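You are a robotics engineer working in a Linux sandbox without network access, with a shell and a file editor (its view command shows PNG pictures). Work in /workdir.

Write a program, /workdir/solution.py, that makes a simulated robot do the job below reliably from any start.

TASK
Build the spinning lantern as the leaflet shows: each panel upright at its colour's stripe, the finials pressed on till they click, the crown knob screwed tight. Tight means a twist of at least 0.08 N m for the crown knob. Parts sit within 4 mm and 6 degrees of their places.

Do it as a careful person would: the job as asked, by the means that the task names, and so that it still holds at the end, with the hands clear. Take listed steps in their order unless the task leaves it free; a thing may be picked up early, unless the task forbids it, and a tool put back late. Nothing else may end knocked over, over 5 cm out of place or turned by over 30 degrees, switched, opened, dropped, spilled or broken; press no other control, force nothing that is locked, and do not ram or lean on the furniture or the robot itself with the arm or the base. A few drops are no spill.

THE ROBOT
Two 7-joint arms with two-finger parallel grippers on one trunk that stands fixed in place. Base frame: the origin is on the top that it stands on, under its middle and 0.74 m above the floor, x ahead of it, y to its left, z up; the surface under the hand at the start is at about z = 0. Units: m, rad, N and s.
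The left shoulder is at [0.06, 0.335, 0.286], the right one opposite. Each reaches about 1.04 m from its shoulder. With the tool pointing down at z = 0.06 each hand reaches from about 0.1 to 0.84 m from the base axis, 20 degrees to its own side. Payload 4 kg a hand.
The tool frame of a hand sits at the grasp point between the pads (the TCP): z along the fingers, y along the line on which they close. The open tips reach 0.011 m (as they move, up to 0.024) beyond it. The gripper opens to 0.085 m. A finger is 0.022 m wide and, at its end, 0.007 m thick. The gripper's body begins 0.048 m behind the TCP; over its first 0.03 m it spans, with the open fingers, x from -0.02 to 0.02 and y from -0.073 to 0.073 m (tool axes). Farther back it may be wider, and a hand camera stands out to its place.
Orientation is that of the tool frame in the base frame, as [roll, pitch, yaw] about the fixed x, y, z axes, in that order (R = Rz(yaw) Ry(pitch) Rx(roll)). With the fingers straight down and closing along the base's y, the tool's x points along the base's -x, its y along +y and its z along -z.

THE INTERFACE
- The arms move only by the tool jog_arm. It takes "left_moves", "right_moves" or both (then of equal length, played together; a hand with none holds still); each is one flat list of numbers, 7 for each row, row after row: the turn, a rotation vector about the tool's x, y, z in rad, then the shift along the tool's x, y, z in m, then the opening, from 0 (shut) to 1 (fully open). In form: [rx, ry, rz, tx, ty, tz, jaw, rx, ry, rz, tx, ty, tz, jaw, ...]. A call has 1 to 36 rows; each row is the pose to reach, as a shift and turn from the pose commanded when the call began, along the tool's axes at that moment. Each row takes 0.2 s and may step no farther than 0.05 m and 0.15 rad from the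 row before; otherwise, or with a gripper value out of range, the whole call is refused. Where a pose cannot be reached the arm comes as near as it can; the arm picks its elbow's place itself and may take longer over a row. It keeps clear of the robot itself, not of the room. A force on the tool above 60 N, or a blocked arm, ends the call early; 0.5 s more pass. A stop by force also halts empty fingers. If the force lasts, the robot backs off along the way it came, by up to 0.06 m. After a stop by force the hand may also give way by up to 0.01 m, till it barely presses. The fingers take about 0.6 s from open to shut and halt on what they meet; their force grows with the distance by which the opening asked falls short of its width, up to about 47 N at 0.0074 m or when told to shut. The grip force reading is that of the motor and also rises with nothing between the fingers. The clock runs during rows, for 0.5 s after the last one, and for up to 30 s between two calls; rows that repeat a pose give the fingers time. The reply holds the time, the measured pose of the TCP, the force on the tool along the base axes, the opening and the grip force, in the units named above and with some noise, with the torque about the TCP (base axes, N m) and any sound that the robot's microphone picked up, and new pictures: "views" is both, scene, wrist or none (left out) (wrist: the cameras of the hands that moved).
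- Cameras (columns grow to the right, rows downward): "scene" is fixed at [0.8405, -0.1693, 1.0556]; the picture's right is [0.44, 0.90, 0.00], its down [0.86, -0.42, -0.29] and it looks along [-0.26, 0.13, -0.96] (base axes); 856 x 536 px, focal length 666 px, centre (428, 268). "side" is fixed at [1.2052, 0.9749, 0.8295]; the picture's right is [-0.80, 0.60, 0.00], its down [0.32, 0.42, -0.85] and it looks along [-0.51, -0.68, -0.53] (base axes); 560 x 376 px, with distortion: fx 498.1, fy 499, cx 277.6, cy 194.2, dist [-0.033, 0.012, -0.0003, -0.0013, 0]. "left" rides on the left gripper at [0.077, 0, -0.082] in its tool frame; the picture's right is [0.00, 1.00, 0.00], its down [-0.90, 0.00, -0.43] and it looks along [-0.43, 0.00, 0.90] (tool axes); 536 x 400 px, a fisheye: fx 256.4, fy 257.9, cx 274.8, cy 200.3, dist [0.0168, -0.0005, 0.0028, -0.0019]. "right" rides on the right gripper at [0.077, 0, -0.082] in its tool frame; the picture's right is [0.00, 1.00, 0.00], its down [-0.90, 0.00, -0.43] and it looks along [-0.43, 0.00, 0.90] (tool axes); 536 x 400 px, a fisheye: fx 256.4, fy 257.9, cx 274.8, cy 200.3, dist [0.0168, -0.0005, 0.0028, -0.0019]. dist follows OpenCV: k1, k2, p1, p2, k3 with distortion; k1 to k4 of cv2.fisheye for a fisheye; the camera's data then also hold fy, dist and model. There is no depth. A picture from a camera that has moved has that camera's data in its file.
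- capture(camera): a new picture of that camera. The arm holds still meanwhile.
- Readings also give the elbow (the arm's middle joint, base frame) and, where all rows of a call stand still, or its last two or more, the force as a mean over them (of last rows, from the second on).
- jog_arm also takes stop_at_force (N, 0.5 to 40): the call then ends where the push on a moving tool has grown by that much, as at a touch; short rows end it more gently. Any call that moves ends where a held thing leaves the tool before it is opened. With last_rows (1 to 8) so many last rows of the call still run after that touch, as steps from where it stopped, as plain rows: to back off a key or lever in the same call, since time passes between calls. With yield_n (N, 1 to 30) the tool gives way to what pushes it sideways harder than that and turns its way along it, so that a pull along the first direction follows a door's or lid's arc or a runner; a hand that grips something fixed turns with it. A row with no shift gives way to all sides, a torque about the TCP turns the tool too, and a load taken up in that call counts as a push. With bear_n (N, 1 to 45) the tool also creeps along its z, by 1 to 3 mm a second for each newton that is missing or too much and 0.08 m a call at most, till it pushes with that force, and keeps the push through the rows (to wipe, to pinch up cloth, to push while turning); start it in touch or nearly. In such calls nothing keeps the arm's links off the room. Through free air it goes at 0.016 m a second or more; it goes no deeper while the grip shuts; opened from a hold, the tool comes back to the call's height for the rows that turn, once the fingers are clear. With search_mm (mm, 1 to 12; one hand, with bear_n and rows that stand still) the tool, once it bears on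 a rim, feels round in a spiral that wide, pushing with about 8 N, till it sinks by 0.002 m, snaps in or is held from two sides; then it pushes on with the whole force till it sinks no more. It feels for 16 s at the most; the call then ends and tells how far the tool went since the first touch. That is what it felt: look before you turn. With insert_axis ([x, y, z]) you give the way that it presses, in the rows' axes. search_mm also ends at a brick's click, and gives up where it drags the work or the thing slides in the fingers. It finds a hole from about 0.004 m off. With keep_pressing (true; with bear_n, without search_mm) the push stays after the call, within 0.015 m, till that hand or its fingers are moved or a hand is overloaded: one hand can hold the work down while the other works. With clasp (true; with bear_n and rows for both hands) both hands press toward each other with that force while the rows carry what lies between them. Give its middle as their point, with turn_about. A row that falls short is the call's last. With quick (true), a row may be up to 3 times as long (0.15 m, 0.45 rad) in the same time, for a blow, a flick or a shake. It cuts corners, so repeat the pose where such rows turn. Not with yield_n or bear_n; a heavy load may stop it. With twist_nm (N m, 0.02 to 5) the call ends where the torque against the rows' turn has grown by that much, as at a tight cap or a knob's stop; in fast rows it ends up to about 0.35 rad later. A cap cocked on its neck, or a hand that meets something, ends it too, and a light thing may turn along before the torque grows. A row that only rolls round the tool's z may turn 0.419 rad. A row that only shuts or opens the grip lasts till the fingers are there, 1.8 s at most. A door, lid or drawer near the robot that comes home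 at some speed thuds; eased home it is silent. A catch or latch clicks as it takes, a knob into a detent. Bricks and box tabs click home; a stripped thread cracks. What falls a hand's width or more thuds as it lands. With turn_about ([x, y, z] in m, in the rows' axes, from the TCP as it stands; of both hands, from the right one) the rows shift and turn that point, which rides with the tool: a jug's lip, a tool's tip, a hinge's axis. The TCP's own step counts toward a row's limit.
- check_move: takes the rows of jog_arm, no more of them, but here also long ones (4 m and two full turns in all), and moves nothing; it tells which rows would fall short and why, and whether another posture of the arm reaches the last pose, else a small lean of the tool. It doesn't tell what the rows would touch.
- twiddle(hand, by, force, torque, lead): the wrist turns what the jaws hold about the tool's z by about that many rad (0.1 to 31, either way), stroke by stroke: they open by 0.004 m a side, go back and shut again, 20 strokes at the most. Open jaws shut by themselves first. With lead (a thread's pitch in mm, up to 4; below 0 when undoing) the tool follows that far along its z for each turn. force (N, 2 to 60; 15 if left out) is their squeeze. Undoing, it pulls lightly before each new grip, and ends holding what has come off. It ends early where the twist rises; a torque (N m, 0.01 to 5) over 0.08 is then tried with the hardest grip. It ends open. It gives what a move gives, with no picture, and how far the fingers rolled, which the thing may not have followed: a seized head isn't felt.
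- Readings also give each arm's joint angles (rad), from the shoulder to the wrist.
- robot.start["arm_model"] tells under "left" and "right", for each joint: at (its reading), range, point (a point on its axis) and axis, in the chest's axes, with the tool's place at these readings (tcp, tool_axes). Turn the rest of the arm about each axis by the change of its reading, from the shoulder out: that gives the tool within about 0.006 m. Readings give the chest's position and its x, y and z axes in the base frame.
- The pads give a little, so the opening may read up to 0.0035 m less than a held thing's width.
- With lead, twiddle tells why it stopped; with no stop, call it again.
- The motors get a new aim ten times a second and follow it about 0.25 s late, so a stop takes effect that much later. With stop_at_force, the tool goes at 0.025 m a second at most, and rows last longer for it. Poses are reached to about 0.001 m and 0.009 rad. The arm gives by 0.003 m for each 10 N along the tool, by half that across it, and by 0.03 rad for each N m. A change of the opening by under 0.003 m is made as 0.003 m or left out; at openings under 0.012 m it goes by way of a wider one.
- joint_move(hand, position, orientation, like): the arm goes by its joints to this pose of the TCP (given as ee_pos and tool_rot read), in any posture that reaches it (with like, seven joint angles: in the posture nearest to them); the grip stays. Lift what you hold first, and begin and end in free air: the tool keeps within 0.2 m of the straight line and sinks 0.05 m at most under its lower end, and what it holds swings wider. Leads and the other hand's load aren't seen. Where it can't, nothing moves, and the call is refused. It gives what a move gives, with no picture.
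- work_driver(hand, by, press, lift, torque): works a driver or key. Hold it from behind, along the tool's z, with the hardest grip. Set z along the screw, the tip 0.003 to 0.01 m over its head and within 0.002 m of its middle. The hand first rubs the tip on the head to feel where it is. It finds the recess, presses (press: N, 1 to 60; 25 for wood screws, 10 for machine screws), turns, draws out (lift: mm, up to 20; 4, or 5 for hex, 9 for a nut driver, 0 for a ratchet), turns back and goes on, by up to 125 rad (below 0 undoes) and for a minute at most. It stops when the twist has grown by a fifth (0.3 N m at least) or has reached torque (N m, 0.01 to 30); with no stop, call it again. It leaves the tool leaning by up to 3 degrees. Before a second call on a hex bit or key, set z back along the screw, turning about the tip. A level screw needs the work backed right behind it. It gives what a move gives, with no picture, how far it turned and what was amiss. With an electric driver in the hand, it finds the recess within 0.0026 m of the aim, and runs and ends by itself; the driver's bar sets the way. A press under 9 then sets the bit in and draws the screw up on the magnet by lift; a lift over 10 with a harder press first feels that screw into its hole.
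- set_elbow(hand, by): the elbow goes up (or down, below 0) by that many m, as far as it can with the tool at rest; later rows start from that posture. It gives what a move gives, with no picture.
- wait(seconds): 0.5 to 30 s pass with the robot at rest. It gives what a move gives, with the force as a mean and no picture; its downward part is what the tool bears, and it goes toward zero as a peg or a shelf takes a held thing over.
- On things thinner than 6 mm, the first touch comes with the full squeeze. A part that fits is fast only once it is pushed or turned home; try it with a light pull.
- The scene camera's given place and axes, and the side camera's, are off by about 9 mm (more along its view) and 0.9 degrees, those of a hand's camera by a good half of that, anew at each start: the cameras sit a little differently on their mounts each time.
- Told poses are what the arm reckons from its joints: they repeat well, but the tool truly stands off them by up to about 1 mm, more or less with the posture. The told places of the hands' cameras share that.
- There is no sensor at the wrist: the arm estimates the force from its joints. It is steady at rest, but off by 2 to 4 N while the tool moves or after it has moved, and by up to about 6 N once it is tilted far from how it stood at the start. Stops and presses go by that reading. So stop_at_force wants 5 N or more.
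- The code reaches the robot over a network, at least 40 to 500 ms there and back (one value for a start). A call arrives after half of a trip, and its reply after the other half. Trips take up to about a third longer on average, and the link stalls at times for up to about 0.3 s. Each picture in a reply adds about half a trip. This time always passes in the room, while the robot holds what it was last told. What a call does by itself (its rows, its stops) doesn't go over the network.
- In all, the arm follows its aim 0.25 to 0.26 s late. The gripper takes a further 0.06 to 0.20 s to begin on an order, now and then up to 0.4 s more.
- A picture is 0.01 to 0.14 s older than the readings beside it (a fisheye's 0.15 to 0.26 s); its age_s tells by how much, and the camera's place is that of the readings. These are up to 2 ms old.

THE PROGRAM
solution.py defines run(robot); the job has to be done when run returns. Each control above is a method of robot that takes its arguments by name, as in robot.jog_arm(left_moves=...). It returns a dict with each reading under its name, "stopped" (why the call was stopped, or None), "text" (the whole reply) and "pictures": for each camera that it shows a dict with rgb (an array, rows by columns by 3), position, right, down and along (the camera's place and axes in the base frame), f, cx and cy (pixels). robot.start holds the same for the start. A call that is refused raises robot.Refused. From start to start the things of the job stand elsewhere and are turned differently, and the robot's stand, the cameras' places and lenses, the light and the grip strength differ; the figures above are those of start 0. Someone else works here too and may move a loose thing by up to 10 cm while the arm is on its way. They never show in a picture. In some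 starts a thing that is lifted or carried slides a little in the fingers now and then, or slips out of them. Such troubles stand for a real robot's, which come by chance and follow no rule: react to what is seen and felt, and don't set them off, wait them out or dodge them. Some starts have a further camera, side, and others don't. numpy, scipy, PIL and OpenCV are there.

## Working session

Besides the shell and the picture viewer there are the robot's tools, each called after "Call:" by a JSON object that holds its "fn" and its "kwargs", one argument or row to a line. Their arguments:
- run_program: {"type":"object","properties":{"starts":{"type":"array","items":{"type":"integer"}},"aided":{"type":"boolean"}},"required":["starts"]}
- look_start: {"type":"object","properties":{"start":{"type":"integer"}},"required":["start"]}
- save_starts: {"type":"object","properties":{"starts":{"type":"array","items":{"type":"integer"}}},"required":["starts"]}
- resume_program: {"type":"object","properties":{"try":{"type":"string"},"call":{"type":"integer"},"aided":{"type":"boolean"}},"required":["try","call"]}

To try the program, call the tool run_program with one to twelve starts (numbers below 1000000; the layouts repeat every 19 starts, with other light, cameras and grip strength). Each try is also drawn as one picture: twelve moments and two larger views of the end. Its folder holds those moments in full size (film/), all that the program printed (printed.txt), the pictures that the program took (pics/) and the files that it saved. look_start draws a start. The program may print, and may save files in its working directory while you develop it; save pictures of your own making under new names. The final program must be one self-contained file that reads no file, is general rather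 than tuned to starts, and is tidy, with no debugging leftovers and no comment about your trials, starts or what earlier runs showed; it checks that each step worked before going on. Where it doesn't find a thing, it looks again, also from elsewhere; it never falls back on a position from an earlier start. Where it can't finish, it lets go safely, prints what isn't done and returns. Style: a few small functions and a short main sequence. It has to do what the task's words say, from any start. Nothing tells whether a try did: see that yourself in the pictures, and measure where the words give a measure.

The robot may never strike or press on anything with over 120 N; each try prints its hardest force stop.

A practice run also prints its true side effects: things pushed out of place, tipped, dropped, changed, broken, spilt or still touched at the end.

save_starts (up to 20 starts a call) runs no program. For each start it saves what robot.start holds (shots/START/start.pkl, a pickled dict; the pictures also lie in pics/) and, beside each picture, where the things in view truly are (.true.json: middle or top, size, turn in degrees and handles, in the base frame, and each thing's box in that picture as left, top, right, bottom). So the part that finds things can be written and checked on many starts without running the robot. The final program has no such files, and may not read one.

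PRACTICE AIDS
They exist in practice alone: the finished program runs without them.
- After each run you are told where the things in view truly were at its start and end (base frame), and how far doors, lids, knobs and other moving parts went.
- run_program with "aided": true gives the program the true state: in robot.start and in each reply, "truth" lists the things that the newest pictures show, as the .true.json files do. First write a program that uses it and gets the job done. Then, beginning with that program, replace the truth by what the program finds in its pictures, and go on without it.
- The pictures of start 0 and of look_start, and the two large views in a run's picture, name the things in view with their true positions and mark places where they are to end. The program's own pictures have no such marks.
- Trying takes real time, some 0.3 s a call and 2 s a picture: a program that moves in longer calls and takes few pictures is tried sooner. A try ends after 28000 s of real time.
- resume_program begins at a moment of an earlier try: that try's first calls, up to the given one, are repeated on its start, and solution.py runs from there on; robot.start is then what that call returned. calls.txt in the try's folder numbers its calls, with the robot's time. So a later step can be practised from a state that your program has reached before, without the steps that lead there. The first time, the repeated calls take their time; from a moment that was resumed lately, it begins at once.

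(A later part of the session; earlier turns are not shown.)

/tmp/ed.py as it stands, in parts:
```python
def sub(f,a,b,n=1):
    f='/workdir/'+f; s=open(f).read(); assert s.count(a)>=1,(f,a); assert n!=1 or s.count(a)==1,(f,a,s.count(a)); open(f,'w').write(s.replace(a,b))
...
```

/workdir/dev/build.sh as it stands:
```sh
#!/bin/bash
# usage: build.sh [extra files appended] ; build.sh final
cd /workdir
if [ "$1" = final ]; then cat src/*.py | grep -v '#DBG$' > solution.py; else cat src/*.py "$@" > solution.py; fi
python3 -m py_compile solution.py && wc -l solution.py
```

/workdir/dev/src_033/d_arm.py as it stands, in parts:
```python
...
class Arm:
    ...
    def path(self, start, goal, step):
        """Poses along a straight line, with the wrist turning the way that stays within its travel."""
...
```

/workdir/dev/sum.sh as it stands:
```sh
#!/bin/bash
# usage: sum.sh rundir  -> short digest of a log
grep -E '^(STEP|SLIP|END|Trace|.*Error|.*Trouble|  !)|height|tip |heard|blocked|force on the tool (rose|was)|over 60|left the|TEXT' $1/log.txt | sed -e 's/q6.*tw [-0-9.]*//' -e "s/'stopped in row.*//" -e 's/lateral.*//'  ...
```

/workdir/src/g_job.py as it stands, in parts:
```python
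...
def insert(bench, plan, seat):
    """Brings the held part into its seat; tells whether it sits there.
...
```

```bash
cd /workdir && cat src/e_bench.py src/d_arm.py
```

```text
# ---------------------------------------------------------------- the bench

FIELD = np.array([[0.1, -0.7], [0.9, 0.8]])
BOARD = 8 * MM
HAND_SKIN = skin(HAND, 9 * MM)
SLOTS = [block(None, (-130, 130), (-65, 195), (0, 8))] + [block(None, (x - 8, x + 8), (-38, 38), (0, 30)) for x in (-87, -29, 29, 87)]
TRAY = [block(None, (-130, 130), (-15, 15), (0, 26)), block(None, (-130, 130), (15, 229), (0, 8))]
ON_TRAY = (POST, SPINDLE, ROOF, FINIAL, KNOB)
ROOM = 0.04  # between the two hands
LOOSE = 25 * MM  # a loose part may have been moved to anywhere, so nothing travels lower than over this height


class Trouble(Exception):
    """A step that can't be finished."""


def cells(points):
    return tuple(((points[:, :2].clip(*FIELD) - FIELD[0]) / CELL).round().astype(int).T)


def survey_poses(arm):
    near, far = (0.22, 0.44) if arm.side > 0 else (-0.12, -0.32)
    return [hand_pose((x, y, 0.22), np.pi) for x, y in ((0.64, near), (0.5, near), (0.5, far), (0.64, far))]


def half_table(arm):
    return TABLE.clip((0, -0.05), None) if arm.side > 0 else TABLE.clip(None, (1, 0.15))


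def laid(panel, relief):
    """The pose in which a panel that lies nearly flat comes to rest on the relief, leaving out what towers beside it."""
    heights = relief[cells(panel.skin)]
    under = np.c_[(panel.skin - panel.middle)[:, :2], heights * (heights < panel.skin[:, 2] + 12 * MM)]
    planes, normal = ConvexHull(np.vstack([under, -UP])).equations, panel.pose[:3, 0] * np.sign(panel.pose[2, 0])
    rests = [(-plane[3] / plane[2], plane[:3]) for plane in planes if plane[2] > 0.01]
    lowest = min(height for height, _ in rests)
    height, up = max((rest for rest in rests if rest[0] < lowest + MM), key=lambda rest: rest[1] @ normal)
    return shift(*panel.middle[:2], height + panel.part.width / 2) @ turn(*np.cross(normal, up)) @ shift(*-panel.middle) @ panel.pose


def lies_flat(thing, tilt):
    return thing.part.flat and abs(thing.pose[2, 0]) > np.cos(tilt * DEG)


def stairs(line, levels, step):
    """Corners that keep a line of poses above its levels; they rise by about a step at a time."""
    levels = np.maximum.accumulate(levels)
    treads, corners = (levels[-1] - levels) // step, []
    for tread in np.unique(treads)[::-1]:
        first, last = np.flatnonzero(treads == tread)[[0, -1]]
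        corners += [raised(pose, max(0, levels[last] - pose[2, 3])) for pose in (line[max(first - 1, 0)], line[last])]
    return corners


def row_pose(things):
    """The middle and the direction of a row of things that runs away from the robot."""
    row = np.array([thing.pose[:2, 3] for thing in things])
    along = np.linalg.svd(row - row.mean(0))[2][0]
    return shift(*(row.min(0) + row.max(0)) / 2) @ turn(z=np.arctan(along[1] / along[0]))


class Bench:
    """The arms and all that stands before them.

    racks are the zones in which long parts can stand, doubtful the parts that may be in their seats, blocked the poses
    in which a hand could not take a part, and snags the directions in which a fallen part would not be dragged."""

    def __init__(self, robot):
        readings = dict(robot.start)
        self.robot, self.arms = robot, [Arm(robot, name, readings) for name in ("right", "left")]
        self.plinth, self.board, self.racks, self.loose, self.built = None, None, {}, [], []
        self.doubtful, self.blocked, self.snags = [], [], []
        # The leaflet leans back from the near edge of the work.
        x = np.arange(FIELD[0, 0], FIELD[1, 0] + CELL, CELL)
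        self.ground = np.tile(np.interp(x, (0.27, 0.405), (0.28, 0))[:, None], cells(FIELD)[1][1] + 1).astype(np.float32)

    def other(self, arm):
        return self.arms[arm.side < 0]

    @property
    def carrier(self):
        return next(arm for arm in self.arms if arm.load)

    def near(self, thing):
        """The things that may hide a thing."""
        return [other for other in self.built[1:] + self.loose if other is not thing and np.linalg.norm(other.middle - thing.middle) < 0.17]

    def move_lantern(self, pose):
        change = pose @ inv(self.plinth.pose)
        for thing in self.built + self.doubtful:
            thing.pose = change @ thing.pose

    def add_fixture(self, solids, pose):
        points = apply(pose, skin(solids, CELL / 2))
        np.maximum.at(self.ground, cells(points), points[:, 2])

    def relief(self, margin, without=()):
        """The height of everything over each spot, widened by the margin. Till they are found, parts may stand anywhere."""
        heights = np.maximum(self.ground, 0 if self.built else 0.155)
        for thing in self.loose + self.built + self.doubtful:
            if thing not in without:
                np.maximum.at(heights, cells(thing.skin), thing.skin[:, 2])
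        size = 2 * round(margin / CELL) + 1
        return cv2.dilate(heights, cv2.getStructuringElement(cv2.MORPH_ELLIPSE, (size, size)))

    def update(self, thing, pose):
        """Notes a loose thing's pose, set down on what is under it if it is nearly there."""
        thing.pose, lowest = pose, apply(pose, thing.part.bulk.points)[:, 2].min()
        error = lowest - (BOARD if lowest > BOARD / 2 else 0)
        if abs(error) < 3 * MM and (is_tumbled(thing.part, pose) or not thing.part.racked):
            thing.pose = raised(pose, -error)
        if lies_flat(thing, 25):
            resting = laid(thing, self.relief(0, [thing]))
            if np.abs(apply(resting, thing.part.skin) - apply(pose, thing.part.skin)).max() < 8 * MM:
                thing.pose = resting

    def way(self, arm, goal):
        """Corners up, across and down to the goal, or to as near over it as is safe, even for a load that has slid in the fingers.

        A load is raised only where it has to be. The hand straightens and draws in on the way if the direct one strains the arm."""
        relief = np.maximum(self.relief(14 * MM), LOOSE)
        body = np.vstack([HAND_SKIN, skin(fingers(arm.gap)), skin(fingers(arm.opening))])
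        droop = np.zeros(len(body))
        if arm.load:
            depth = arm.held.skin[:, 2].max() - apply(arm.pose, skin(fingers(arm.gap)))[:, 2].min()
            body, droop = np.vstack([body, arm.load.skin]), np.r_[droop, np.full(len(arm.load.skin), 0.7 * depth)]

        def safe_level(pose):
            points = apply(pose, body)
            return 14 * MM + pose[2, 3] + np.max(relief[cells(points)] + droop - points[:, 2])

        goal = raised(goal, max(0, safe_level(goal) - goal[2, 3]))
        direct = arm.path(arm.aim, goal, 0.015)
        first, middle, last = (upright(pose) for pose in (arm.aim, direct[len(direct) // 2], goal))
        detours = [[middle], [first], [last], [first, last]]
        ways = []
        for vias in [[]] + detours + [[arm.drawn_in(via, 0.05) for via in vias] for vias in detours]:
            corners = [arm.aim]
            for end in (*vias, goal):
                end = raised(end, min(0, (corners[-1] - end)[2, 3])) if arm.load else end
                line = [corners[-1]] + arm.path(corners[-1], end, 0.015)
                corners += stairs(line, [safe_level(pose) for pose in line], 0.03 if arm.load else 1)
            corners = [corner for corner, after in zip(corners, corners[1:] + [goal]) if not np.allclose(corner, after) and corner is not arm.aim] + [goal]
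            ways.append((max(0.3, *map(arm.strain, arm.through(corners, 0.03))) + 0.1 * len(vias), corners))
            if ways[-1][0] < 0.45:
                break
        return min(ways, key=lambda way: way[0])[1]

    def travel(self, arm, goal):
        """Takes a hand to the goal; the other one first goes to rest if it is in the way."""
        other = self.other(arm)
        for attempt in range(3):
            corners = self.way(arm, goal)
            crowded = attempt or min(apart(pose, other.aim) for pose in arm.through(corners, 0.03)) < ROOM
            if crowded and goal is not arm.rest and not other.load:
                self.travel(other, other.rest)
            if arm.move(*corners) or (arm.load and not arm.holds()):
                return
            arm.move(raised(arm.aim, 0.02))
            arm.move(arm.drawn_in(arm.aim, 0.03 * (arm.strain(arm.aim) > 1)))
        raise Trouble(f"the {arm.name} arm's way is blocked")

    def park(self):
        for arm in self.arms:
            self.travel(arm, arm.rest)

    def snap(self, arm):
        """A hand's picture, with the other hand marked as hiding what is behind it."""
        view, other = arm.snap(), self.other(arm)
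        view.hands.append((HAND + fingers(other.gap), other.pose))
        return view

    def look_from(self, arm, poses):
        views = []
        for pose in poses:
            self.travel(arm, pose)
            views.append(arm.snap())
        return views

    def calibrate(self, arm, seed):
        """Looks at the plinth from all round and at the arm's side of the table, and fits the plinth and the hand camera's seat.

        Gives the views, or none if the plinth is not near the seed."""
        ring = [hand_pose(seed[:3, 3] + (0, 0, height), yaw * DEG * arm.side) @ shift(x=-back)
                for yaw, height, back in ((25, 0.26, 0), (100, 0.22, 0.02), (265, 0.22, 0.02), (180, 0.2, 0.04))]
        views = self.look_from(arm, ring)
        starts = likely_places(views, PLINTH, around(seed[:3, 3], 0.14), 1)
        found = refit(views, PLINTH, starts[0], (14, 12, 8, 6)) if starts else None
        if not found or np.linalg.norm((found.pose - seed)[:2, 3]) > 0.03:
            return self.calibrate(arm, found.pose) if found and found.support > 0.15 else []
        arm.move(raised(ring[-1], -0.09))
        views.append(arm.snap())
        arm.move(ring[-1])
        views += self.look_from(arm, survey_poses(arm))
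        found, camera = fit_camera(views, found.pose)
        log('calibrated', arm.name, s6(found.pose), found.support, s6(inv(MOUNT) @ camera))  #DBG
        if found.support < 0.6:
            return []
        self.plinth, arm.camera = Thing(PLINTH, found.pose), camera
        return views

    def survey(self):
        """Finds the plinth and the loose parts."""
        self.park()
        picture = self.robot.capture(camera="scene")["pictures"]["scene"]
        camera = np.vstack([np.array([picture[key] for key in ("right", "down", "along", "position")]).T, (0, 0, 0, 1)])
        seeds, views = likely_places([View(picture, camera)], PLINTH, TABLE, 3), {}
        for arm in self.arms:
            views[arm] = next(filter(None, (self.calibrate(arm, seed) for seed in seeds)), None)
            if not views[arm]:
                raise Trouble("the plinth was not found")
            seeds = [self.plinth.pose] + seeds
        self.built = [self.plinth]
        for part in KIT:
            for arm in self.arms_for(part):
                self.note(search, part, views[arm], half_table(arm))
        for part in (POST, SPINDLE, *PANELS.values()):
            if self.missing(part):
                self.look_for(part)
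        self.add_racks()

    def arms_for(self, part):
        return self.arms[::-1] if part in ON_TRAY else self.arms

    def add_racks(self):
        """The panels stand in slots on a board, with a cabinet beyond them, and the posts squarely in a row along the edge of a tray."""
        panels, posts = ([thing for thing in self.loose if thing.part in kinds] for kinds in (PANELS.values(), (POST, SPINDLE)))
        if len(panels) < 3 or len(posts) < 3:
            raise Trouble("the panels and posts were not found")
        self.board, tray = row_pose(panels), row_pose(posts)
        self.racks = {part: around((self.board if part.flat else tray)[:2, 3], np.array([0.16, 0.04])) for part in KIT if part.racked}
        self.add_fixture(SLOTS, self.board)
        self.add_fixture(TRAY, tray)
        for arm in self.arms:
            arm.bound = self.board[1, 3] - 0.18
        for thing in posts:
            thing.pose = thing.pose @ turn(z=yaw_of(inv(thing.pose) @ tray) * (thing.part is POST))

    def missing(self, part):
        return KIT[part] - sum(thing.part is part for thing in self.loose + self.built)

    def note(self, finder, part, views, zone):
        """Adds the missing parts of a kind that a finder makes out in the zone, and gives them."""
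        count = self.missing(part)
        things = finder(views, part, zone, self.loose + self.built, count) if count else []
        for thing in things:
            log('found', part.name, s6(thing.pose), round(getattr(thing, 'support', 0), 2))  #DBG
            self.update(thing, thing.pose)
        self.loose += things
        return things

    def review(self, views):
        """Follows the loose parts that a falling one may have pushed aside."""
        for thing in (thing for thing in self.loose if not thing.part.racked):
            found = refit(views, thing.part, thing.pose, (12, 9, 6, 4, 3, 2))
            if found.support > 0.6 and found.count > 40:
                log('   review', thing.part.name, '%.2f/%d' % (found.support, found.count), (Thing(thing.part, found.pose).middle - thing.middle) * 1e3)  #DBG
                self.update(thing, found.pose)
                thing.views = list(views)

    def look_for(self, part, point=None):
        """Searches for missing parts of a kind, round a point, if there is one, and then all over the table; gives those it finds.

        A part that has left its rack has most likely tumbled; for the others that is thought of last."""
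        stations = [(arm, survey_poses(arm), half_table(arm)) for arm in self.arms_for(part)]
        if point is not None:
            spots = [np.r_[point[:2] + step, 0.21].clip((0.47, self.arms[0].bound + 0.05, 0), (0.66, 0.5, 1))
                     for step in ((-0.06, -0.05), (-0.06, 0.05), (0.02, 0))]
            arm = self.arms[int(point[1] > self.plinth.pose[1, 3])]
            stations.insert(0, (arm, [hand_pose(spot, np.pi) for spot in spots], around(point, 0.17).clip(*TABLE)))
        untried = []
        for arm, poses, zone in stations:
            views = self.look_from(arm, poses)
            self.review(views)
            untried.append((views, zone))
            things = self.note(search, part, views, self.racks.get(part, zone))
            if not things and part in self.racks:
                things = self.note(search_tumbled, part, *untried.pop())
            if things:
                return things
        return next(filter(None, (self.note(search_tumbled, part, *looks) for looks in untried if self.racks)), [])


# ---------------------------------------------------------------- arms

WIDEST = 0.085
DOWN = turn(y=np.pi)
MOUNT = shift(0.077, 0, -0.0815) @ turn(y=-25.5 * DEG) @ turn(z=np.pi / 2)
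UPPER_ARM, FOREARM, WRIST = 0.421, 0.314, 0.31
HULL = skin(HAND + fingers(WIDEST), 25 * MM)


def hand_pose(position, yaw):
    """The fingers straight down; at yaw 0 the camera is on the robot's side."""
    return shift(*position) @ turn(z=yaw) @ DOWN


def upright(pose):
    return hand_pose(pose[:3, 3], yaw_of(pose @ DOWN))


def raised(pose, height):
    return shift(z=height) @ pose


def at_least(pose, other):
    """The pose, raised to the height of the other if that is higher."""
    return raised(pose, max(0, (other - pose)[2, 3]))


def apart(hand, other):
    """How much room there is between two hands."""
    return cdist(apply(hand, HULL), apply(other, HULL)).min()


class Arm:
    """One arm with its gripper and camera.

    aim is the pose that it was last told and bound how far to the right its wrist may go. Its load is given in the tool frame;
    span is how much of it lies between the fingers, and source where it stood."""

    def __init__(self, robot, name, readings):
        self.robot, self.name, self.readings = robot, name, readings
        self.side = 1 if name == "left" else -1
        self.shoulder = np.array([0.06, 0.335 * self.side, 0.286])
        self.rest, self.bound = hand_pose((0.34, 0.36 * self.side, 0.36), np.pi), -0.4
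        self.aim, self.opening, self.camera, self.heard = self.pose, WIDEST, MOUNT, ""
        self.load, self.span, self.source = None, 0, None

    def read(self, reply):
        """Takes in a reply, whose readings both arms share; gives why the call stopped, if it did."""
        self.reply = reply  #DBG
        self.readings.update(reply)
        self.heard += str(reply.get("heard") or "")
        return reply["stopped"] or ""

    @property
    def pose(self):
        return shift(*self.readings[self.name + "_ee_pos"]) @ turn(*Rotation.from_euler("xyz", self.readings[self.name + "_tool_rot"]).as_rotvec())

    @property
    def gap(self):
        return self.readings[self.name + "_finger_gap"]

    @property
    def held(self):
        """The load where it is now."""
        return Thing(self.load.part, self.pose @ self.load.pose)

    @property
    def swivel(self):
        """How far the elbow has swung out of the upright plane through shoulder and wrist."""
        span = unit(apply(self.pose, (0, 0, -WRIST)) - self.shoulder)
        left, elbow = unit(np.cross(UP, span)), self.readings[self.name + "_elbow"] - self.shoulder
        return np.arctan2(elbow @ left, elbow @ np.cross(span, left))

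    def posture(self, pose):
        """With the elbow up: the wrist's distance and bearing from the shoulder, its bend, and its twist from mid-travel."""
        span = apply(pose, (0, 0, -WRIST)) - self.shoulder
        stretch, bearing = np.linalg.norm(span), np.arctan2(span[1], span[0])
        slope = np.arcsin(span[2] / stretch) - np.arccos(np.clip((stretch ** 2 + FOREARM ** 2 - UPPER_ARM ** 2) / (2 * stretch * FOREARM), -1, 1))
        forearm = np.array([np.cos(bearing), np.sin(bearing), np.tan(slope)]) * np.cos(slope) @ pose[:3, :3]
        return stretch, bearing, np.arccos(np.clip(forearm[2], -1, 1)), np.arctan2(forearm[1], forearm[0])

    def strain(self, pose):
        """0 for an easy pose, 10 and more for one at the arm's limits or out of bounds; twisting swings the elbow out."""
        stretch, _, bend, twist = self.posture(pose)
        return (np.interp(stretch, (0.35, 0.42, 0.66, 0.7, 0.722, 0.735, 0.9), (10, 0, 0, 0.3, 1.5, 10, 50))
                + np.interp(bend, (0.25, 0.5, 1.8, 1.95, 2.05), (10, 0, 0, 1, 10))
                + np.interp(abs(twist), (0, 1.6, 2.3, 2.55, 2.7), (0, 0.05, 0.25, 1, 10))
                + np.interp(self.bound - apply(pose, (0, 0, -WRIST))[1] + 0.1 * max(0, twist), (-0.07, 0, 0.04), (0, 0.6, 10)))

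    def drawn_in(self, pose, distance):
        return shift(*unit((self.shoulder - pose[:3, 3])[:2]) * distance) @ pose

    def play(self, poses, **options):
        """Runs through the poses; tells whether it stopped early."""
        rows = [np.r_[to_six(inv(self.aim) @ pose)[[3, 4, 5, 0, 1, 2]], self.opening / WIDEST] for pose in poses]
        reason = self.read(self.robot.jog_arm(**{self.name + "_moves": np.concatenate(rows).tolist()}, **options))
        miss = to_six(inv(poses[-1]) @ self.pose)
        stopped = bool(reason) or np.linalg.norm(miss[:3]) > 12 * MM or np.linalg.norm(miss[3:]) > 4 * DEG
        if "row's line" in reason:
            line = [pose for first, last in zip([self.aim] + poses, poses) for pose in self.path(first, last, 0.3 * MM)]
            self.aim = min(line, key=lambda pose: np.linalg.norm((pose - self.pose)[:3, 3]))
        else:
            self.aim = self.pose if stopped else poses[-1]
        st(self, 'play%d %s' % (len(poses), {k: v for k, v in options.items() if k != 'insert_axis'} or ''), stopped and not reason)  #DBG
        return stopped

    def path(self, start, goal, step):
        """Poses along a straight line, with the wrist turning the way that stays within its travel."""
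        change = np.subtract(self.posture(upright(goal)), self.posture(upright(start)))
        yaw = change[1] + change[3]
        lean = to_six(inv(start) @ turn(z=-yaw) @ goal)[3:]
        line = goal[:3, 3] - start[:3, 3]
        count = int(max(np.linalg.norm(line) / step, (abs(yaw) + np.linalg.norm(lean)) / 0.145)) + 1
        poses = []
        for part in np.arange(1, count + 1) / count:
            poses.append(turn(z=yaw * part) @ start @ turn(*lean * part))
            poses[-1][:3, 3] = start[:3, 3] + line * part
        return poses

    def through(self, goals, step):
        """Poses from the aim through the goals, with a pause at each."""
        return [pose for start, goal in zip([self.aim, *goals], goals) for pose in self.path(start, goal, step) + [goal]]

    def move(self, *goals, step=0.045):
        """Goes through the goals in straight lines, more gently with a load, and keeps the elbow up; tells whether it got there."""
        poses = self.through(goals, min(step, 0.025) if self.load else step)
        turned = np.cumsum(np.abs(wrap(np.diff([yaw_of(pose @ DOWN) for pose in [self.aim] + poses]))))
        legs = turned // 1.1 + np.arange(len(poses)) // 36
        for leg in np.unique(legs):
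            if self.play([pose for pose, own in zip(poses, legs == leg) if own]):
                return False
            if abs(self.swivel) > 0.28:
                before = self.swivel  #DBG
                self.read(self.robot.set_elbow(hand=self.name, by=0.15))
                st(self, 'ELBOW %.2f -> %.2f' % (before, self.swivel))  #DBG
        error = to_six(inv(self.aim) @ self.pose)
        self.aim = self.aim @ from_six(error * (1 if np.linalg.norm(error[:3]) > 1.5 * MM else 0.3))
        return True

    def feel(self, *legs, force=8):
        """Goes down through the legs, each a goal and a step for each row, till it touches; tells whether it did."""
        poses = [self.aim]
        for goal, step in legs:
            if goal[2, 3] < poses[-1][2, 3]:
                poses += self.path(poses[-1], goal, step)
        touched = any(self.play(poses[first:first + 36], stop_at_force=force) for first in range(1, len(poses), 36))
        lag = (self.pose - self.aim)[2, 3]
        if lag > 2.5 * MM:
            self.aim = raised(self.aim, lag)
        return touched or lag > 2.5 * MM

    def grip(self, opening):
        self.opening = float(np.clip(opening, 0, WIDEST))
        self.play([self.aim])

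    def take(self, part, span):
        """Shuts the fingers on so wide a span of a part; tells whether they hold it."""
        self.span = span
        self.grip(min(span, part.width) - part.squeeze)
        return self.holds()

    def holds(self):
        return self.readings[self.name + "_gripper_force"] > 3 and 0.5 * self.span < self.gap < self.span + 1.5 * MM

    def snap(self):
        view = View(self.robot.capture(camera=self.name)["pictures"][self.name], self.pose @ self.camera)
        view.tool, view.hands = self.pose, [(fingers(self.gap), self.pose)]
        keep(self, view)  #DBG
        return view.behind([])
```

```bash
cd /workdir && dev/build.sh dev/dbg.py dev/x_drop2.py && cat dev/dbg.py | head -60; cat dev/digest.sh; ls runs | tail -20
```

```text
1961 solution.py


import pickle
def A(*a): return np.array(a,float)
def s6(p): 
    s=to_six(p); return '[%.1f %.1f %.1f | %.1f %.1f %.1f]'%(*(s[:3]*1e3),*(s[3:]/DEG))
np.set_printoptions(precision=4,suppress=True,linewidth=200)
NV=[0]
def keep(H,view):
    NV[0]+=1; view.n=NV[0]
    log('  view',NV[0],H.name)
    with open('views%d.pkl'%(NV[0]//50),'ab') as f:
        pickle.dump(dict(n=NV[0],rgb=view.rgb.astype(np.uint8),focal=view.focal,centre=view.centre,fisheye=view.fisheye,tool=view.tool,camera=H.camera,gap=H.gap,hand=H.name),f)
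def note_fit(label,view,part,pose,found,blockers=None):
    log('  fit',label,part.name,'v%d'%view.n,'sup %.2f/%d'%(found.support,found.count),'d',s6(inv(pose)@found.pose),'at',s6(found.pose))
    with open('fits.pkl','ab') as f:
        pickle.dump(dict(label=label,n=view.n,part=part.name,start=pose,pose=found.pose,support=found.support,blockers=[([(s.points,s.tint) for s in b],w) for b,w in view.blockers]),f)
def log(*a):
    with open('log.txt','a') as f: print(*a,file=f)
def st(H,label='',full=False):
    new={k:v for k,v in H.reply.items() if not k.startswith(('left','right','chest')) and k not in('stopped','text','time','pictures','truth','stops so far') and v}
    q=H.reply[H.name+'_joint angles']; why=H.reply['stopped'] or ''
    if 'as much as was asked' in why: why='TOUCH '+why[11:17]
    log('   ',H.name[0],'#%d'%CALLS[0],label,'t',H.reply['time'],'p',H.pose[:3,3],'err',s6(inv(H.aim)@H.pose),'gap',H.gap,H.reply[H.name+'_gripper_force'],'F',np.array(H.reply[H.name+'_ft_force']),'q6 %.1f q7 %.1f ey %.2f'%(q[5],q[6],H.reply[H.name+'_elbow'][1]),'sw %.2f tw %.1f'%(H.swivel,H.posture(H.pose)[3]),why[:200],new or '')
    if full: log('      TEXT',' | '.join(l for l in H.reply['text'].split('\n') if not l.startswith(('left_','right_','chest','time')))[:700], H.reply[H.name+'_moment'])
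CALLS=[0]
class Counted:
    def __init__(s,r): s.r=r; s.start=r.start; s.Refused=r.Refused
    def __getattr__(s,n):
        f=getattr(s.r,n)
        def g(**k):
            CALLS[0]+=1; return f(**k)
        return g
import io,base64,zlib,traceback,time
ALLP={p.name:p for p in [PLINTH,*KIT]}
def flat(bench):
    T={id(t):i for i,t in enumerate(bench.loose+bench.built)}
    return dict(calls=CALLS[0],nv=NV[0],things=[(t.part.name,t.pose) for t in bench.loose+bench.built],nloose=len(bench.loose),ground=bench.ground.astype(np.float16),board=bench.board,racks={p.name:z for p,z in bench.racks.items()},
        arms=[dict(camera=a.camera,aim=a.aim,opening=a.opening,bound=a.bound) for a in bench.arms],seats=[(s.pose,T.get(id(s.thing))) for s in bench.seats])
def save_state(bench,seat):
    i=bench.seats.index(seat); log('STEP',i,seat.part.name,'call',CALLS[0],'cpu %.0f'%time.process_time(),'wall %.0f'%(time.time()-T0))
    open('state%02d.pkz'%i,'wb').write(zlib.compress(pickle.dumps(flat(bench))))
def restore(bench,d):
    CALLS[0]=d['calls']; NV[0]=d['nv']; T=[Thing(ALLP[n],p) for n,p in d['things']]
    bench.loose,bench.built=T[:d['nloose']],T[d['nloose']:]; bench.plinth=bench.built[0]; bench.ground=d['ground'].astype(np.float32); bench.board=d.get('board'); bench.racks={ALLP[n]:z for n,z in d['racks'].items()} if 'racks' in d else {p:around(bench.board[:2,3]+(0,0 if p.flat else .495),A(.16,.04)) for p in KIT if p.racked and bench.board is not None}
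    for a,e in zip(bench.arms,d['arms']): a.__dict__.update(e)
    bench.seats=leaflet(bench)
    for s in bench.seats:
        for p,i in d['seats']:
            if i is not None and T[i].part is s.part and np.linalg.norm((p-s.pose)[:3,3])<.005: s.thing=T[i]
RESUME=None
def build(bench):
    if bench.plinth is None:
        bench.survey(); bench.seats=leaflet(bench)
    for seat in bench.seats:
        if seat.thing is not None: continue
        if seat.part is ROOF: centre_vane(bench, next(thing for thing in bench.built if thing.part is VANE))
        mount(bench, seat)
T0=time.time()
def run(robot):
#!/bin/bash
# usage: digest.sh RUN [width]
for r in /workdir/runs/$(printf %03d $((10#$1)))_*; do echo "== $(basename $r) $(cat $r/printed.txt | tr '\n' ' ')"; /workdir/dev/sum.sh $r ${2:-150} | grep -vE '^STEP [0-9]+ [a-z ]+ #[0-9]+ \|   height -?[0-2]\.[0-9] ( \|   tip at -?[01]\.[0-9])?$' | grep -vE '^$|^END' | sed -e 's/ *TEXT fingers rolled: \([0-9.]*\) | strokes: [0-9]*/ roll \1/' -e 's/| stopped: the twist at the wrist rose to the torque asked for/TIGHT/' -e 's/ \[[-0-9., ]*\]$//' | awk '/^ +roll/{printf "%s",$0;next}{printf "\n%s",$0}'; echo; done
029_start86
029_start87
029_start88
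029_start90
029_start91
030_start90
031_start83
032_start83
033_start100
033_start101
033_start102
033_start103
033_start104
033_start105
033_start106
033_start92
033_start94
033_start95
033_start98
033_start99
```

Call:
{"fn": "run_program", "kwargs": {
  "starts": [105,90,72]
}}

```text
start 105: the program ran to its end; ended at 868 s after 370 calls; force stops 0; side effects: none; picture: runs/034_start105/film.png
truly, at the start (base frame, m): lantern plinth middle [0.552, 0.107, 0.013], turned -82.0 degrees; battery tea light middle [0.712, -0.179, 0.014], turned 100.0 degrees; battery tea light middle [0.665, -0.058, 0.019], turned 90.0 degrees; lantern spindle middle [0.556, 0.269, 0.068], turned 93.0 degrees; picture drum middle [0.587, -0.09, 0.028], turned 90.0 degrees; vane wheel middle [0.482, -0.052, 0.018], turned -124.0 degrees; grooved post middle [0.66, 0.275, 0.082], turned 93.0 degrees; grooved post middle [0.608, 0.272, 0.082], turned 93.0 degrees; grooved post middle [0.504, 0.267, 0.082], turned 93.0 degrees; grooved post middle [0.452, 0.264, 0.082], turned 93.0 degrees; red lantern panel middle [0.65, -0.225, 0.061], turned 90.0 degrees; yellow lantern panel middle [0.592, -0.225, 0.061], turned 90.0 degrees; green lantern panel middle [0.534, -0.225, 0.061], turned 90.0 degrees; blue lantern panel middle [0.476, -0.225, 0.061], turned 90.0 degrees; roof frame middle [0.459, 0.475, 0.023], turned 71.0 degrees; corner finial middle [0.658, 0.335, 0.019], turned 93.0 degrees
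truly, at the end (base frame, m): lantern plinth middle [0.55, 0.132, 0.013], turned -94.0 degrees; battery tea light middle [0.552, 0.159, 0.029], turned -168.0 degrees; battery tea light middle [0.549, 0.103, 0.029], turned 98.0 degrees; lantern spindle middle [0.55, 0.131, 0.068], turned 24.0 degrees; picture drum middle [0.551, 0.132, 0.091], turned 110.0 degrees; vane wheel middle [0.55, 0.132, 0.121], turned -88.0 degrees; grooved post middle [0.499, 0.191, 0.081], turned 87.0 degrees; grooved post middle [0.601, 0.073, 0.081], turned 86.0 degrees; grooved post middle [0.492, 0.081, 0.081], turned 86.0 degrees; grooved post middle [0.609, 0.183, 0.081], turned 85.0 degrees; red lantern panel middle [0.649, -0.225, 0.061], turned 90.0 degrees; yellow lantern panel middle [0.591, -0.225, 0.061], turned 90.0 degrees; green lantern panel middle [0.423, -0.207, 0.016], turned 90.0 degrees; blue lantern panel middle [0.555, 0.188, 0.079], turned 176.0 degrees; roof frame middle [0.459, 0.475, 0.023], turned 71.0 degrees; corner finial middle [0.658, 0.335, 0.019], turned 93.0 degrees
, line 1479, in pick
    if not (sight(bench, arm, thing) or thing in fresh) or not grab(bench, plan):
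                                                               ~~~~^^^^^^^^^^^^^
  File "solution.py", line 1399, in grab
    bench.blocked += [hand] * (fallen or not reached)
                     ~~~~~~~^~~~~~~~~~~~~~~~~~~~~~~~~
TypeError: can't multiply sequence by non-int of type 'numpy.bool'

start 90: the program ran to its end; ended at 519 s after 238 calls; force stops 0; side effects: none; picture: runs/034_start90/film.png
truly, at the start (base frame, m): lantern plinth middle [0.546, 0.014, 0.013], turned -7.0 degrees; battery tea light middle [0.693, -0.232, 0.019], turned -177.0 degrees; battery tea light middle [0.703, -0.17, 0.019], turned 43.0 degrees; lantern spindle middle [0.557, 0.168, 0.068], turned 88.0 degrees; picture drum middle [0.612, -0.173, 0.028], turned -177.0 degrees; vane wheel middle [0.513, -0.144, 0.018], turned -165.0 degrees; grooved post middle [0.661, 0.165, 0.082], turned 88.0 degrees; grooved post middle [0.609, 0.166, 0.082], turned 88.0 degrees; grooved post middle [0.505, 0.169, 0.082], turned 88.0 degrees; grooved post middle [0.453, 0.171, 0.082], turned 88.0 degrees; red lantern panel middle [0.683, -0.32, 0.061], turned 89.0 degrees; yellow lantern panel middle [0.625, -0.319, 0.061], turned 89.0 degrees; green lantern panel middle [0.567, -0.318, 0.061], turned 89.0 degrees; blue lantern panel middle [0.509, -0.316, 0.061], turned 89.0 degrees; roof frame middle [0.48, 0.359, 0.023], turned -144.0 degrees; corner finial middle [0.664, 0.225, 0.019], turned 88.0 degrees
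truly, at the end (base frame, m): lantern plinth middle [0.546, 0.014, 0.013], turned -7.0 degrees; battery tea light middle [0.519, 0.018, 0.029], turned -78.0 degrees; battery tea light middle [0.574, 0.011, 0.029], turned 59.0 degrees; lantern spindle middle [0.546, 0.015, 0.068], turned 105.0 degrees; picture drum middle [0.546, 0.014, 0.091], turned -134.0 degrees; vane wheel middle [0.546, 0.014, 0.121], turned -150.0 degrees; grooved post middle [0.593, -0.047, 0.081], turned 83.0 degrees; grooved post middle [0.607, 0.062, 0.081], turned 83.0 degrees; grooved post middle [0.484, -0.033, 0.081], turned 83.0 degrees; grooved post middle [0.498, 0.076, 0.081], turned 83.0 degrees; red lantern panel middle [0.683, -0.32, 0.061], turned 89.0 degrees; yellow lantern panel middle [0.625, -0.319, 0.061], turned 89.0 degrees; green lantern panel middle [0.567, -0.318, 0.061], turned 89.0 degrees; blue lantern panel middle [0.419, -0.127, 0.008], turned 84.0 degrees; roof frame middle [0.48, 0.359, 0.023], turned -144.0 degrees; corner finial middle [0.664, 0.225, 0.019], turned 88.0 degrees
, line 1479, in pick
    if not (sight(bench, arm, thing) or thing in fresh) or not grab(bench, plan):
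                                                               ~~~~^^^^^^^^^^^^^
  File "solution.py", line 1399, in grab
    bench.blocked += [hand] * (fallen or not reached)
                     ~~~~~~~^~~~~~~~~~~~~~~~~~~~~~~~~
TypeError: can't multiply sequence by non-int of type 'numpy.bool'

start 72: the program ran to its end; ended at 498 s after 242 calls; force stops 0; side effects: none; picture: runs/034_start72/film.png
truly, at the start (base frame, m): lantern plinth middle [0.57, 0.019, 0.013], turned 165.0 degrees; battery tea light middle [0.695, -0.384, 0.015], turned 20.0 degrees; battery tea light middle [0.67, -0.186, 0.019], turned 22.0 degrees; lantern spindle middle [0.552, 0.168, 0.068], turned 88.0 degrees; picture drum middle [0.594, -0.136, 0.028], turned -138.0 degrees; vane wheel middle [0.495, -0.141, 0.018], turned 162.0 degrees; grooved post middle [0.656, 0.164, 0.082], turned 88.0 degrees; grooved post middle [0.604, 0.166, 0.082], turned 88.0 degrees; grooved post middle [0.5, 0.169, 0.082], turned 88.0 degrees; grooved post middle [0.448, 0.171, 0.082], turned 88.0 degrees; red lantern panel middle [0.642, -0.325, 0.061], turned 87.0 degrees; yellow lantern panel middle [0.584, -0.322, 0.061], turned 87.0 degrees; green lantern panel middle [0.526, -0.319, 0.061], turned 87.0 degrees; blue lantern panel middle [0.468, -0.316, 0.061], turned 87.0 degrees; roof frame middle [0.51, 0.364, 0.023], turned 70.0 degrees; corner finial middle [0.659, 0.224, 0.019], turned 88.0 degrees
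truly, at the end (base frame, m): lantern plinth middle [0.57, 0.019, 0.013], turned 165.0 degrees; battery tea light middle [0.597, 0.012, 0.029], turned 3.0 degrees; battery tea light middle [0.543, 0.026, 0.029], turned 42.0 degrees; lantern spindle middle [0.57, 0.019, 0.068], turned -150.0 degrees; picture drum middle [0.569, 0.019, 0.091], turned -123.0 degrees; vane wheel middle [0.571, 0.019, 0.121], turned 100.0 degrees; grooved post middle [0.61, -0.048, 0.081], turned 75.0 degrees; grooved post middle [0.637, 0.058, 0.081], turned 76.0 degrees; grooved post middle [0.531, 0.086, 0.081], turned 76.0 degrees; grooved post middle [0.503, -0.021, 0.081], turned 75.0 degrees; red lantern panel middle [0.642, -0.325, 0.061], turned 87.0 degrees; yellow lantern panel middle [0.584, -0.322, 0.061], turned 87.0 degrees; green lantern panel middle [0.526, -0.319, 0.061], turned 87.0 degrees; blue lantern panel middle [0.5, -0.141, 0.01], turned -28.0 degrees; roof frame middle [0.51, 0.364, 0.023], turned 70.0 degrees; corner finial middle [0.659, 0.224, 0.019], turned 88.0 degrees
, line 1479, in pick
    if not (sight(bench, arm, thing) or thing in fresh) or not grab(bench, plan):
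                                                               ~~~~^^^^^^^^^^^^^
  File "solution.py", line 1399, in grab
    bench.blocked += [hand] * (fallen or not reached)
                     ~~~~~~~^~~~~~~~~~~~~~~~~~~~~~~~~
TypeError: can't multiply sequence by non-int of type 'numpy.bool'
```

```bash
cd /workdir && python3 - <<'E'
import sys; sys.path.insert(0,'/tmp')
from ed import *
sub('src/g_job.py',"    bench.blocked += [hand] * (fallen or not reached)\n","    if fallen or not reached:\n        bench.blocked.append(hand)\n",1)
E
grep -n "blocked" src/*.py; for s in 105 90 72; do echo == $s; awk '/^DROP/{f=1} f' runs/034_start$s/log.txt | grep -vE '^  view|fit (lantern|load|host|placed)|review' | cut -c1-230 | tail -${N:-28}; done
```

```text
src/e_bench.py:67:    racks are the zones in which long parts can stand, doubtful the parts that may be in their seats, blocked the poses
src/e_bench.py:74:        self.doubtful, self.blocked, self.snags = [], [], []
src/e_bench.py:163:        raise Trouble(f"the {arm.name} arm's way is blocked")
src/f_plan.py:52:        self.blocked = bench.blocked
src/f_plan.py:67:        repeats = sum(np.linalg.norm((hand - old)[:3, 3]) < 0.02 and abs(hand[:3, 1] @ old[:3, 1]) > 0.95 for old in self.blocked)
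src/g_job.py:71:        bench.blocked.append(hand)
== 105
PICK green panel right cost 4.33 grip [-13.8 0.0 7.1 | -44.4 44.4 -81.8] open 37 own 3.0 hold [0.0 0.0 -10.4 | 0.0 -0.0 -90.0] at [490.9 -205.8 41.5 | 149.2 0.3 -100.0] goal False
    r #360 play11  t 848.4 p [ 0.4871 -0.2149  0.1318] err [-0.1 -0.0 -0.3 | -0.2 0.1 0.0] gap 0.0368 0.1 F [-0.6  1.9  2.1] q6 1.0 q7 0.9 ey -0.31 sw -0.09 tw 0.9  
    r #361 play5  t 850.3 p [ 0.4789 -0.2057  0.096 ] err [0.1 -0.1 0.6 | -0.3 -0.0 -0.1] gap 0.0368 0.1 F [-0.3  1.3 -0.7] q6 1.0 q7 1.2 ey -0.31 sw -0.17 tw 1.3  
  fit sight green panel v92 sup 0.84/294 d [1.9 1.1 -1.0 | 0.0 -1.3 -0.7] at [492.6 -206.9 40.1 | -148.4 -1.1 101.9]
  fit both green panel v92 sup 0.76/922 d [1.2 0.5 -1.5 | 0.1 -1.4 -0.7] at [492.8 -206.2 40.9 | -148.2 -1.1 101.9]
    r #363 play2  t 852.0 p [ 0.4938 -0.2062  0.0961] err [0.0 -0.1 0.4 | -0.2 0.2 -0.1] gap 0.0368 0.1 F [-1.8  0.2  0.7] q6 1.2 q7 1.2 ey -0.31 sw -0.20 tw 1.4  
    r #364 play11 {'stop_at_force': 8} t 855.0 p [ 0.4836 -0.2059  0.0503] err [0.4 0.1 -0.2 | -0.1 0.1 -0.1] gap 0.0368 0.0 F [1.6 0.3 2.6] q6 1.1 q7 1.2 ey -0.31 sw -0.20 tw 1.4  
    r #366 play1  t 856.7 p [ 0.4841 -0.206   0.0549] err [0.3 -0.8 -4.8 | 1.3 0.0 -0.1] gap 0.0164 42.4 F [0.1 0.1 9.8] q6 1.1 q7 1.2 ey -0.31 sw -0.20 tw 1.4  
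    r #367 play29  t 860.1 p [ 0.4836 -0.2064  0.1046] err [0.0 0.0 -0.0 | -0.0 -0.0 -0.0] gap 0.0 35.0 F [-1.6  0.9 -0.8] q6 1.2 q7 1.2 ey -0.31 sw -0.20 tw 1.4 stopped in row 14 (right hand): the held thing left the tool; the co
  ! grab failed
Traceback (most recent call last):
  File "solution.py", line 1918, in run
    try: job(bench)
         ~~~^^^^^^^
  File "solution.py", line 1949, in build
    plan=pick(bench,part,goal); log('SALVAGED',part.name)
  File "solution.py", line 1479, in pick
    if not (sight(bench, arm, thing) or thing in fresh) or not grab(bench, plan):
                                                               ~~~~^^^^^^^^^^^^^
  File "solution.py", line 1399, in grab
    bench.blocked += [hand] * (fallen or not reached)
                     ~~~~~~~^~~~~~~~~~~~~~~~~~~~~~~~~
TypeError: can't multiply sequence by non-int of type 'numpy.bool'

    r #368 play13  t 863.5 p [ 0.3855 -0.3105  0.279 ] err [0.0 -0.6 -0.4 | 0.2 0.2 0.0] gap 0.0 34.2 F [-0.3  0.7  0.1] q6 1.2 q7 0.4 ey -0.34 sw -0.01 tw 0.4  
    r #369 play5  t 865.2 p [ 0.3395 -0.3602  0.3608] err [-0.5 0.2 -0.8 | -0.1 0.2 0.4] gap 0.0 34.7 F [ 1.   1.5 -0.9] q6 1.5 q7 0.1 ey -0.33 sw -0.00 tw 0.1  
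    l #370 play11  t 868.2 p [0.3391 0.3607 0.3601] err [-0.9 -0.7 -0.1 | -0.2 0.1 0.2] gap 0.012 0.1 F [0.  0.5 0.7] q6 1.5 q7 0.1 ey 0.34 sw 0.04 tw -0.1  
END wall 1569
== 90
found blue panel [470.6 -137.2 0.7 | -114.6 5.8 132.8] 0
PICK blue panel right cost 8.08 grip [-24.0 55.4 41.9 | -6.3 80.9 -39.5] open 29 own 6.6 hold [0.0 53.0 34.7 | 60.9 60.9 -74.2] at [470.6 -137.2 1.6 | -114.6 5.8 132.8] goal False
    r #229 play10  t 496.1 p [ 0.427  -0.1888  0.0764] err [-0.4 0.2 -0.1 | -0.0 0.1 0.1] gap 0.03 0.1 F [-2.1 -1.   0.5] q6 0.9 q7 0.6 ey -0.34 sw -0.10 tw 0.7  
  fit sight blue panel v66 sup 0.83/396 d [0.7 0.7 -0.2 | -0.2 0.3 0.5] at [470.7 -137.9 0.8 | -115.2 6.1 132.9]
  fit both blue panel v66 sup 0.81/1055 d [1.9 0.2 0.4 | -0.1 0.2 0.4] at [469.9 -137.3 -0.3 | -115.1 6.0 132.9]
    r #231 play2  t 497.9 p [ 0.4316 -0.2012  0.0765] err [0.0 0.2 -0.3 | -0.0 0.0 -0.3] gap 0.03 0.0 F [-0.7  1.1 -1.2] q6 0.9 q7 0.6 ey -0.35 sw -0.09 tw 0.7  
    r #232 play11 {'stop_at_force': 8} t 501.3 p [ 0.4264 -0.1895  0.0307] err [-0.6 -0.1 0.1 | -0.0 0.0 -0.3] gap 0.03 0.0 F [-1.3 -0.3  1.8] q6 0.8 q7 0.6 ey -0.34 sw -0.11 tw 0.7 TOUCH row 11 {'stopped in row 11 (right hand)': 
    r #233 play26 {'stop_at_force': 15} t 509.1 p [ 0.444  -0.1107  0.1015] err [0.0 0.1 0.5 | 0.0 -0.0 -0.0] gap 0.03 0.0 F [-2.1 -0.3  1.4] q6 1.0 q7 0.4 ey -0.30 sw -0.11 tw 0.5  
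    r #235 play1  t 510.8 p [ 0.4442 -0.1108  0.1017] err [0.1 0.2 0.2 | 0.0 -0.0 -0.0] gap 0.0 23.3 F [-2.2 -0.3  1.5] q6 1.0 q7 0.4 ey -0.30 sw -0.11 tw 0.5  
    r #236 play11  t 513.8 p [ 0.4443 -0.1107  0.1417] err [0.2 0.0 -0.0 | 0.0 -0.0 -0.0] gap 0.0 23.7 F [-1.9  0.5  0.2] q6 1.1 q7 0.4 ey -0.30 sw -0.10 tw 0.4  
  ! grab failed
Traceback (most recent call last):
  File "solution.py", line 1918, in run
    try: job(bench)
         ~~~^^^^^^^
  File "solution.py", line 1949, in build
    plan=pick(bench,part,goal); log('SALVAGED',part.name)
  File "solution.py", line 1479, in pick
    if not (sight(bench, arm, thing) or thing in fresh) or not grab(bench, plan):
                                                               ~~~~^^^^^^^^^^^^^
  File "solution.py", line 1399, in grab
    bench.blocked += [hand] * (fallen or not reached)
                     ~~~~~~~^~~~~~~~~~~~~~~~~~~~~~~~~
TypeError: can't multiply sequence by non-int of type 'numpy.bool'

    r #237 play11  t 517.0 p [ 0.3402 -0.3601  0.3607] err [0.2 0.1 -0.7 | 0.0 0.0 -0.0] gap 0.0 23.5 F [ 0.5 -0.8 -0.4] q6 1.5 q7 0.1 ey -0.33 sw -0.01 tw 0.1  
    l #238 play4  t 518.5 p [0.3407 0.3592 0.361 ] err [0.7 0.8 -1.0 | 0.3 -0.2 0.0] gap 0.029 0.1 F [-0.3  1.5 -0.9] q6 1.5 q7 0.1 ey 0.33 sw 0.01 tw -0.1  
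END wall 880
== 72
    l #231 play12  t 471.8 p [ 0.4747 -0.0496  0.1954] err [-0.3 0.4 -0.4 | -0.1 0.3 0.2] gap 0.0348 0.0 F [ 1.3 -0.3  1. ] q6 1.0 q7 0.3 ey 0.14 sw -0.03 tw -0.2  
    l #232 play7  t 473.9 p [ 0.4627 -0.0767  0.0772] err [-0.3 1.2 -0.7 | -0.2 0.0 0.3] gap 0.0348 0.1 F [ 1.9 -0.4  0.6] q6 0.6 q7 0.2 ey 0.08 sw -0.07 tw -0.1  
  fit sight blue panel v64 sup 0.93/416 d [0.3 -1.6 -0.9 | 0.2 0.2 -0.2] at [472.6 -185.4 9.2 | -50.1 79.7 49.6]
  fit both blue panel v64 sup 0.77/1081 d [-0.7 -1.4 -1.0 | 0.1 -0.0 0.2] at [472.4 -185.4 10.2 | -49.8 79.7 50.1]
    l #234 play2  t 475.3 p [ 0.4557 -0.0792  0.0777] err [0.1 -0.0 -0.7 | -0.2 0.1 0.2] gap 0.0348 0.1 F [ 1.3 -0.8  1.6] q6 0.6 q7 0.2 ey 0.08 sw -0.07 tw -0.1  
    l #235 play11 {'stop_at_force': 8} t 478.2 p [ 0.4652 -0.0782  0.0295] err [-0.2 -0.2 -0.4 | -0.3 0.1 0.2] gap 0.0348 0.0 F [ 1.1 -0.3  2.2] q6 0.5 q7 0.2 ey 0.06 sw -0.10 tw -0.0  
    l #236 play26 {'stop_at_force': 15} t 485.8 p [ 0.5373 -0.1127  0.101 ] err [-0.4 0.1 0.4 | 0.1 -0.1 -0.0] gap 0.0348 0.0 F [ 0.7 -0.5  0. ] q6 0.8 q7 0.4 ey 0.08 sw -0.01 tw -0.3  
    l #238 play1  t 487.3 p [ 0.5372 -0.1129  0.1013] err [-0.3 0.1 0.1 | 0.1 -0.0 -0.1] gap 0.0 33.2 F [ 0.7 -0.5  0. ] q6 0.8 q7 0.4 ey 0.08 sw -0.01 tw -0.3  
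    l #239 play12  t 490.4 p [ 0.5371 -0.1134  0.1423] err [0.2 0.1 -0.3 | 0.1 -0.0 -0.1] gap 0.0 32.9 F [ 1.5 -2.7  1.5] q6 0.9 q7 0.4 ey 0.09 sw -0.00 tw -0.4  
  ! grab failed
Traceback (most recent call last):
  File "solution.py", line 1918, in run
    try: job(bench)
         ~~~^^^^^^^
  File "solution.py", line 1949, in build
    plan=pick(bench,part,goal); log('SALVAGED',part.name)
  File "solution.py", line 1479, in pick
    if not (sight(bench, arm, thing) or thing in fresh) or not grab(bench, plan):
                                                               ~~~~^^^^^^^^^^^^^
  File "solution.py", line 1399, in grab
    bench.blocked += [hand] * (fallen or not reached)
                     ~~~~~~~^~~~~~~~~~~~~~~~~~~~~~~~~
TypeError: can't multiply sequence by non-int of type 'numpy.bool'

    r #240 play8  t 492.7 p [ 0.3391 -0.3612  0.3599] err [-0.9 1.2 0.1 | -0.0 0.1 0.1] gap 0.03 0.0 F [ 1.6 -1.5  1.8] q6 1.5 q7 0.1 ey -0.35 sw -0.07 tw 0.1  
    l #241 play12  t 495.9 p [0.4002 0.2153 0.3184] err [-0.8 -0.5 0.8 | -0.4 0.2 -0.2] gap 0.0 32.6 F [ 0.3 -1.7  0.9] q6 1.3 q7 0.0 ey 0.31 sw -0.03 tw 0.0  
    l #242 play5  t 497.5 p [0.3398 0.3611 0.3591] err [-0.2 -1.1 0.9 | -0.1 -0.0 0.2] gap 0.0 33.2 F [ 0.8 -0.3  2.7] q6 1.5 q7 0.1 ey 0.35 sw 0.06 tw -0.1  
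END wall 862
```

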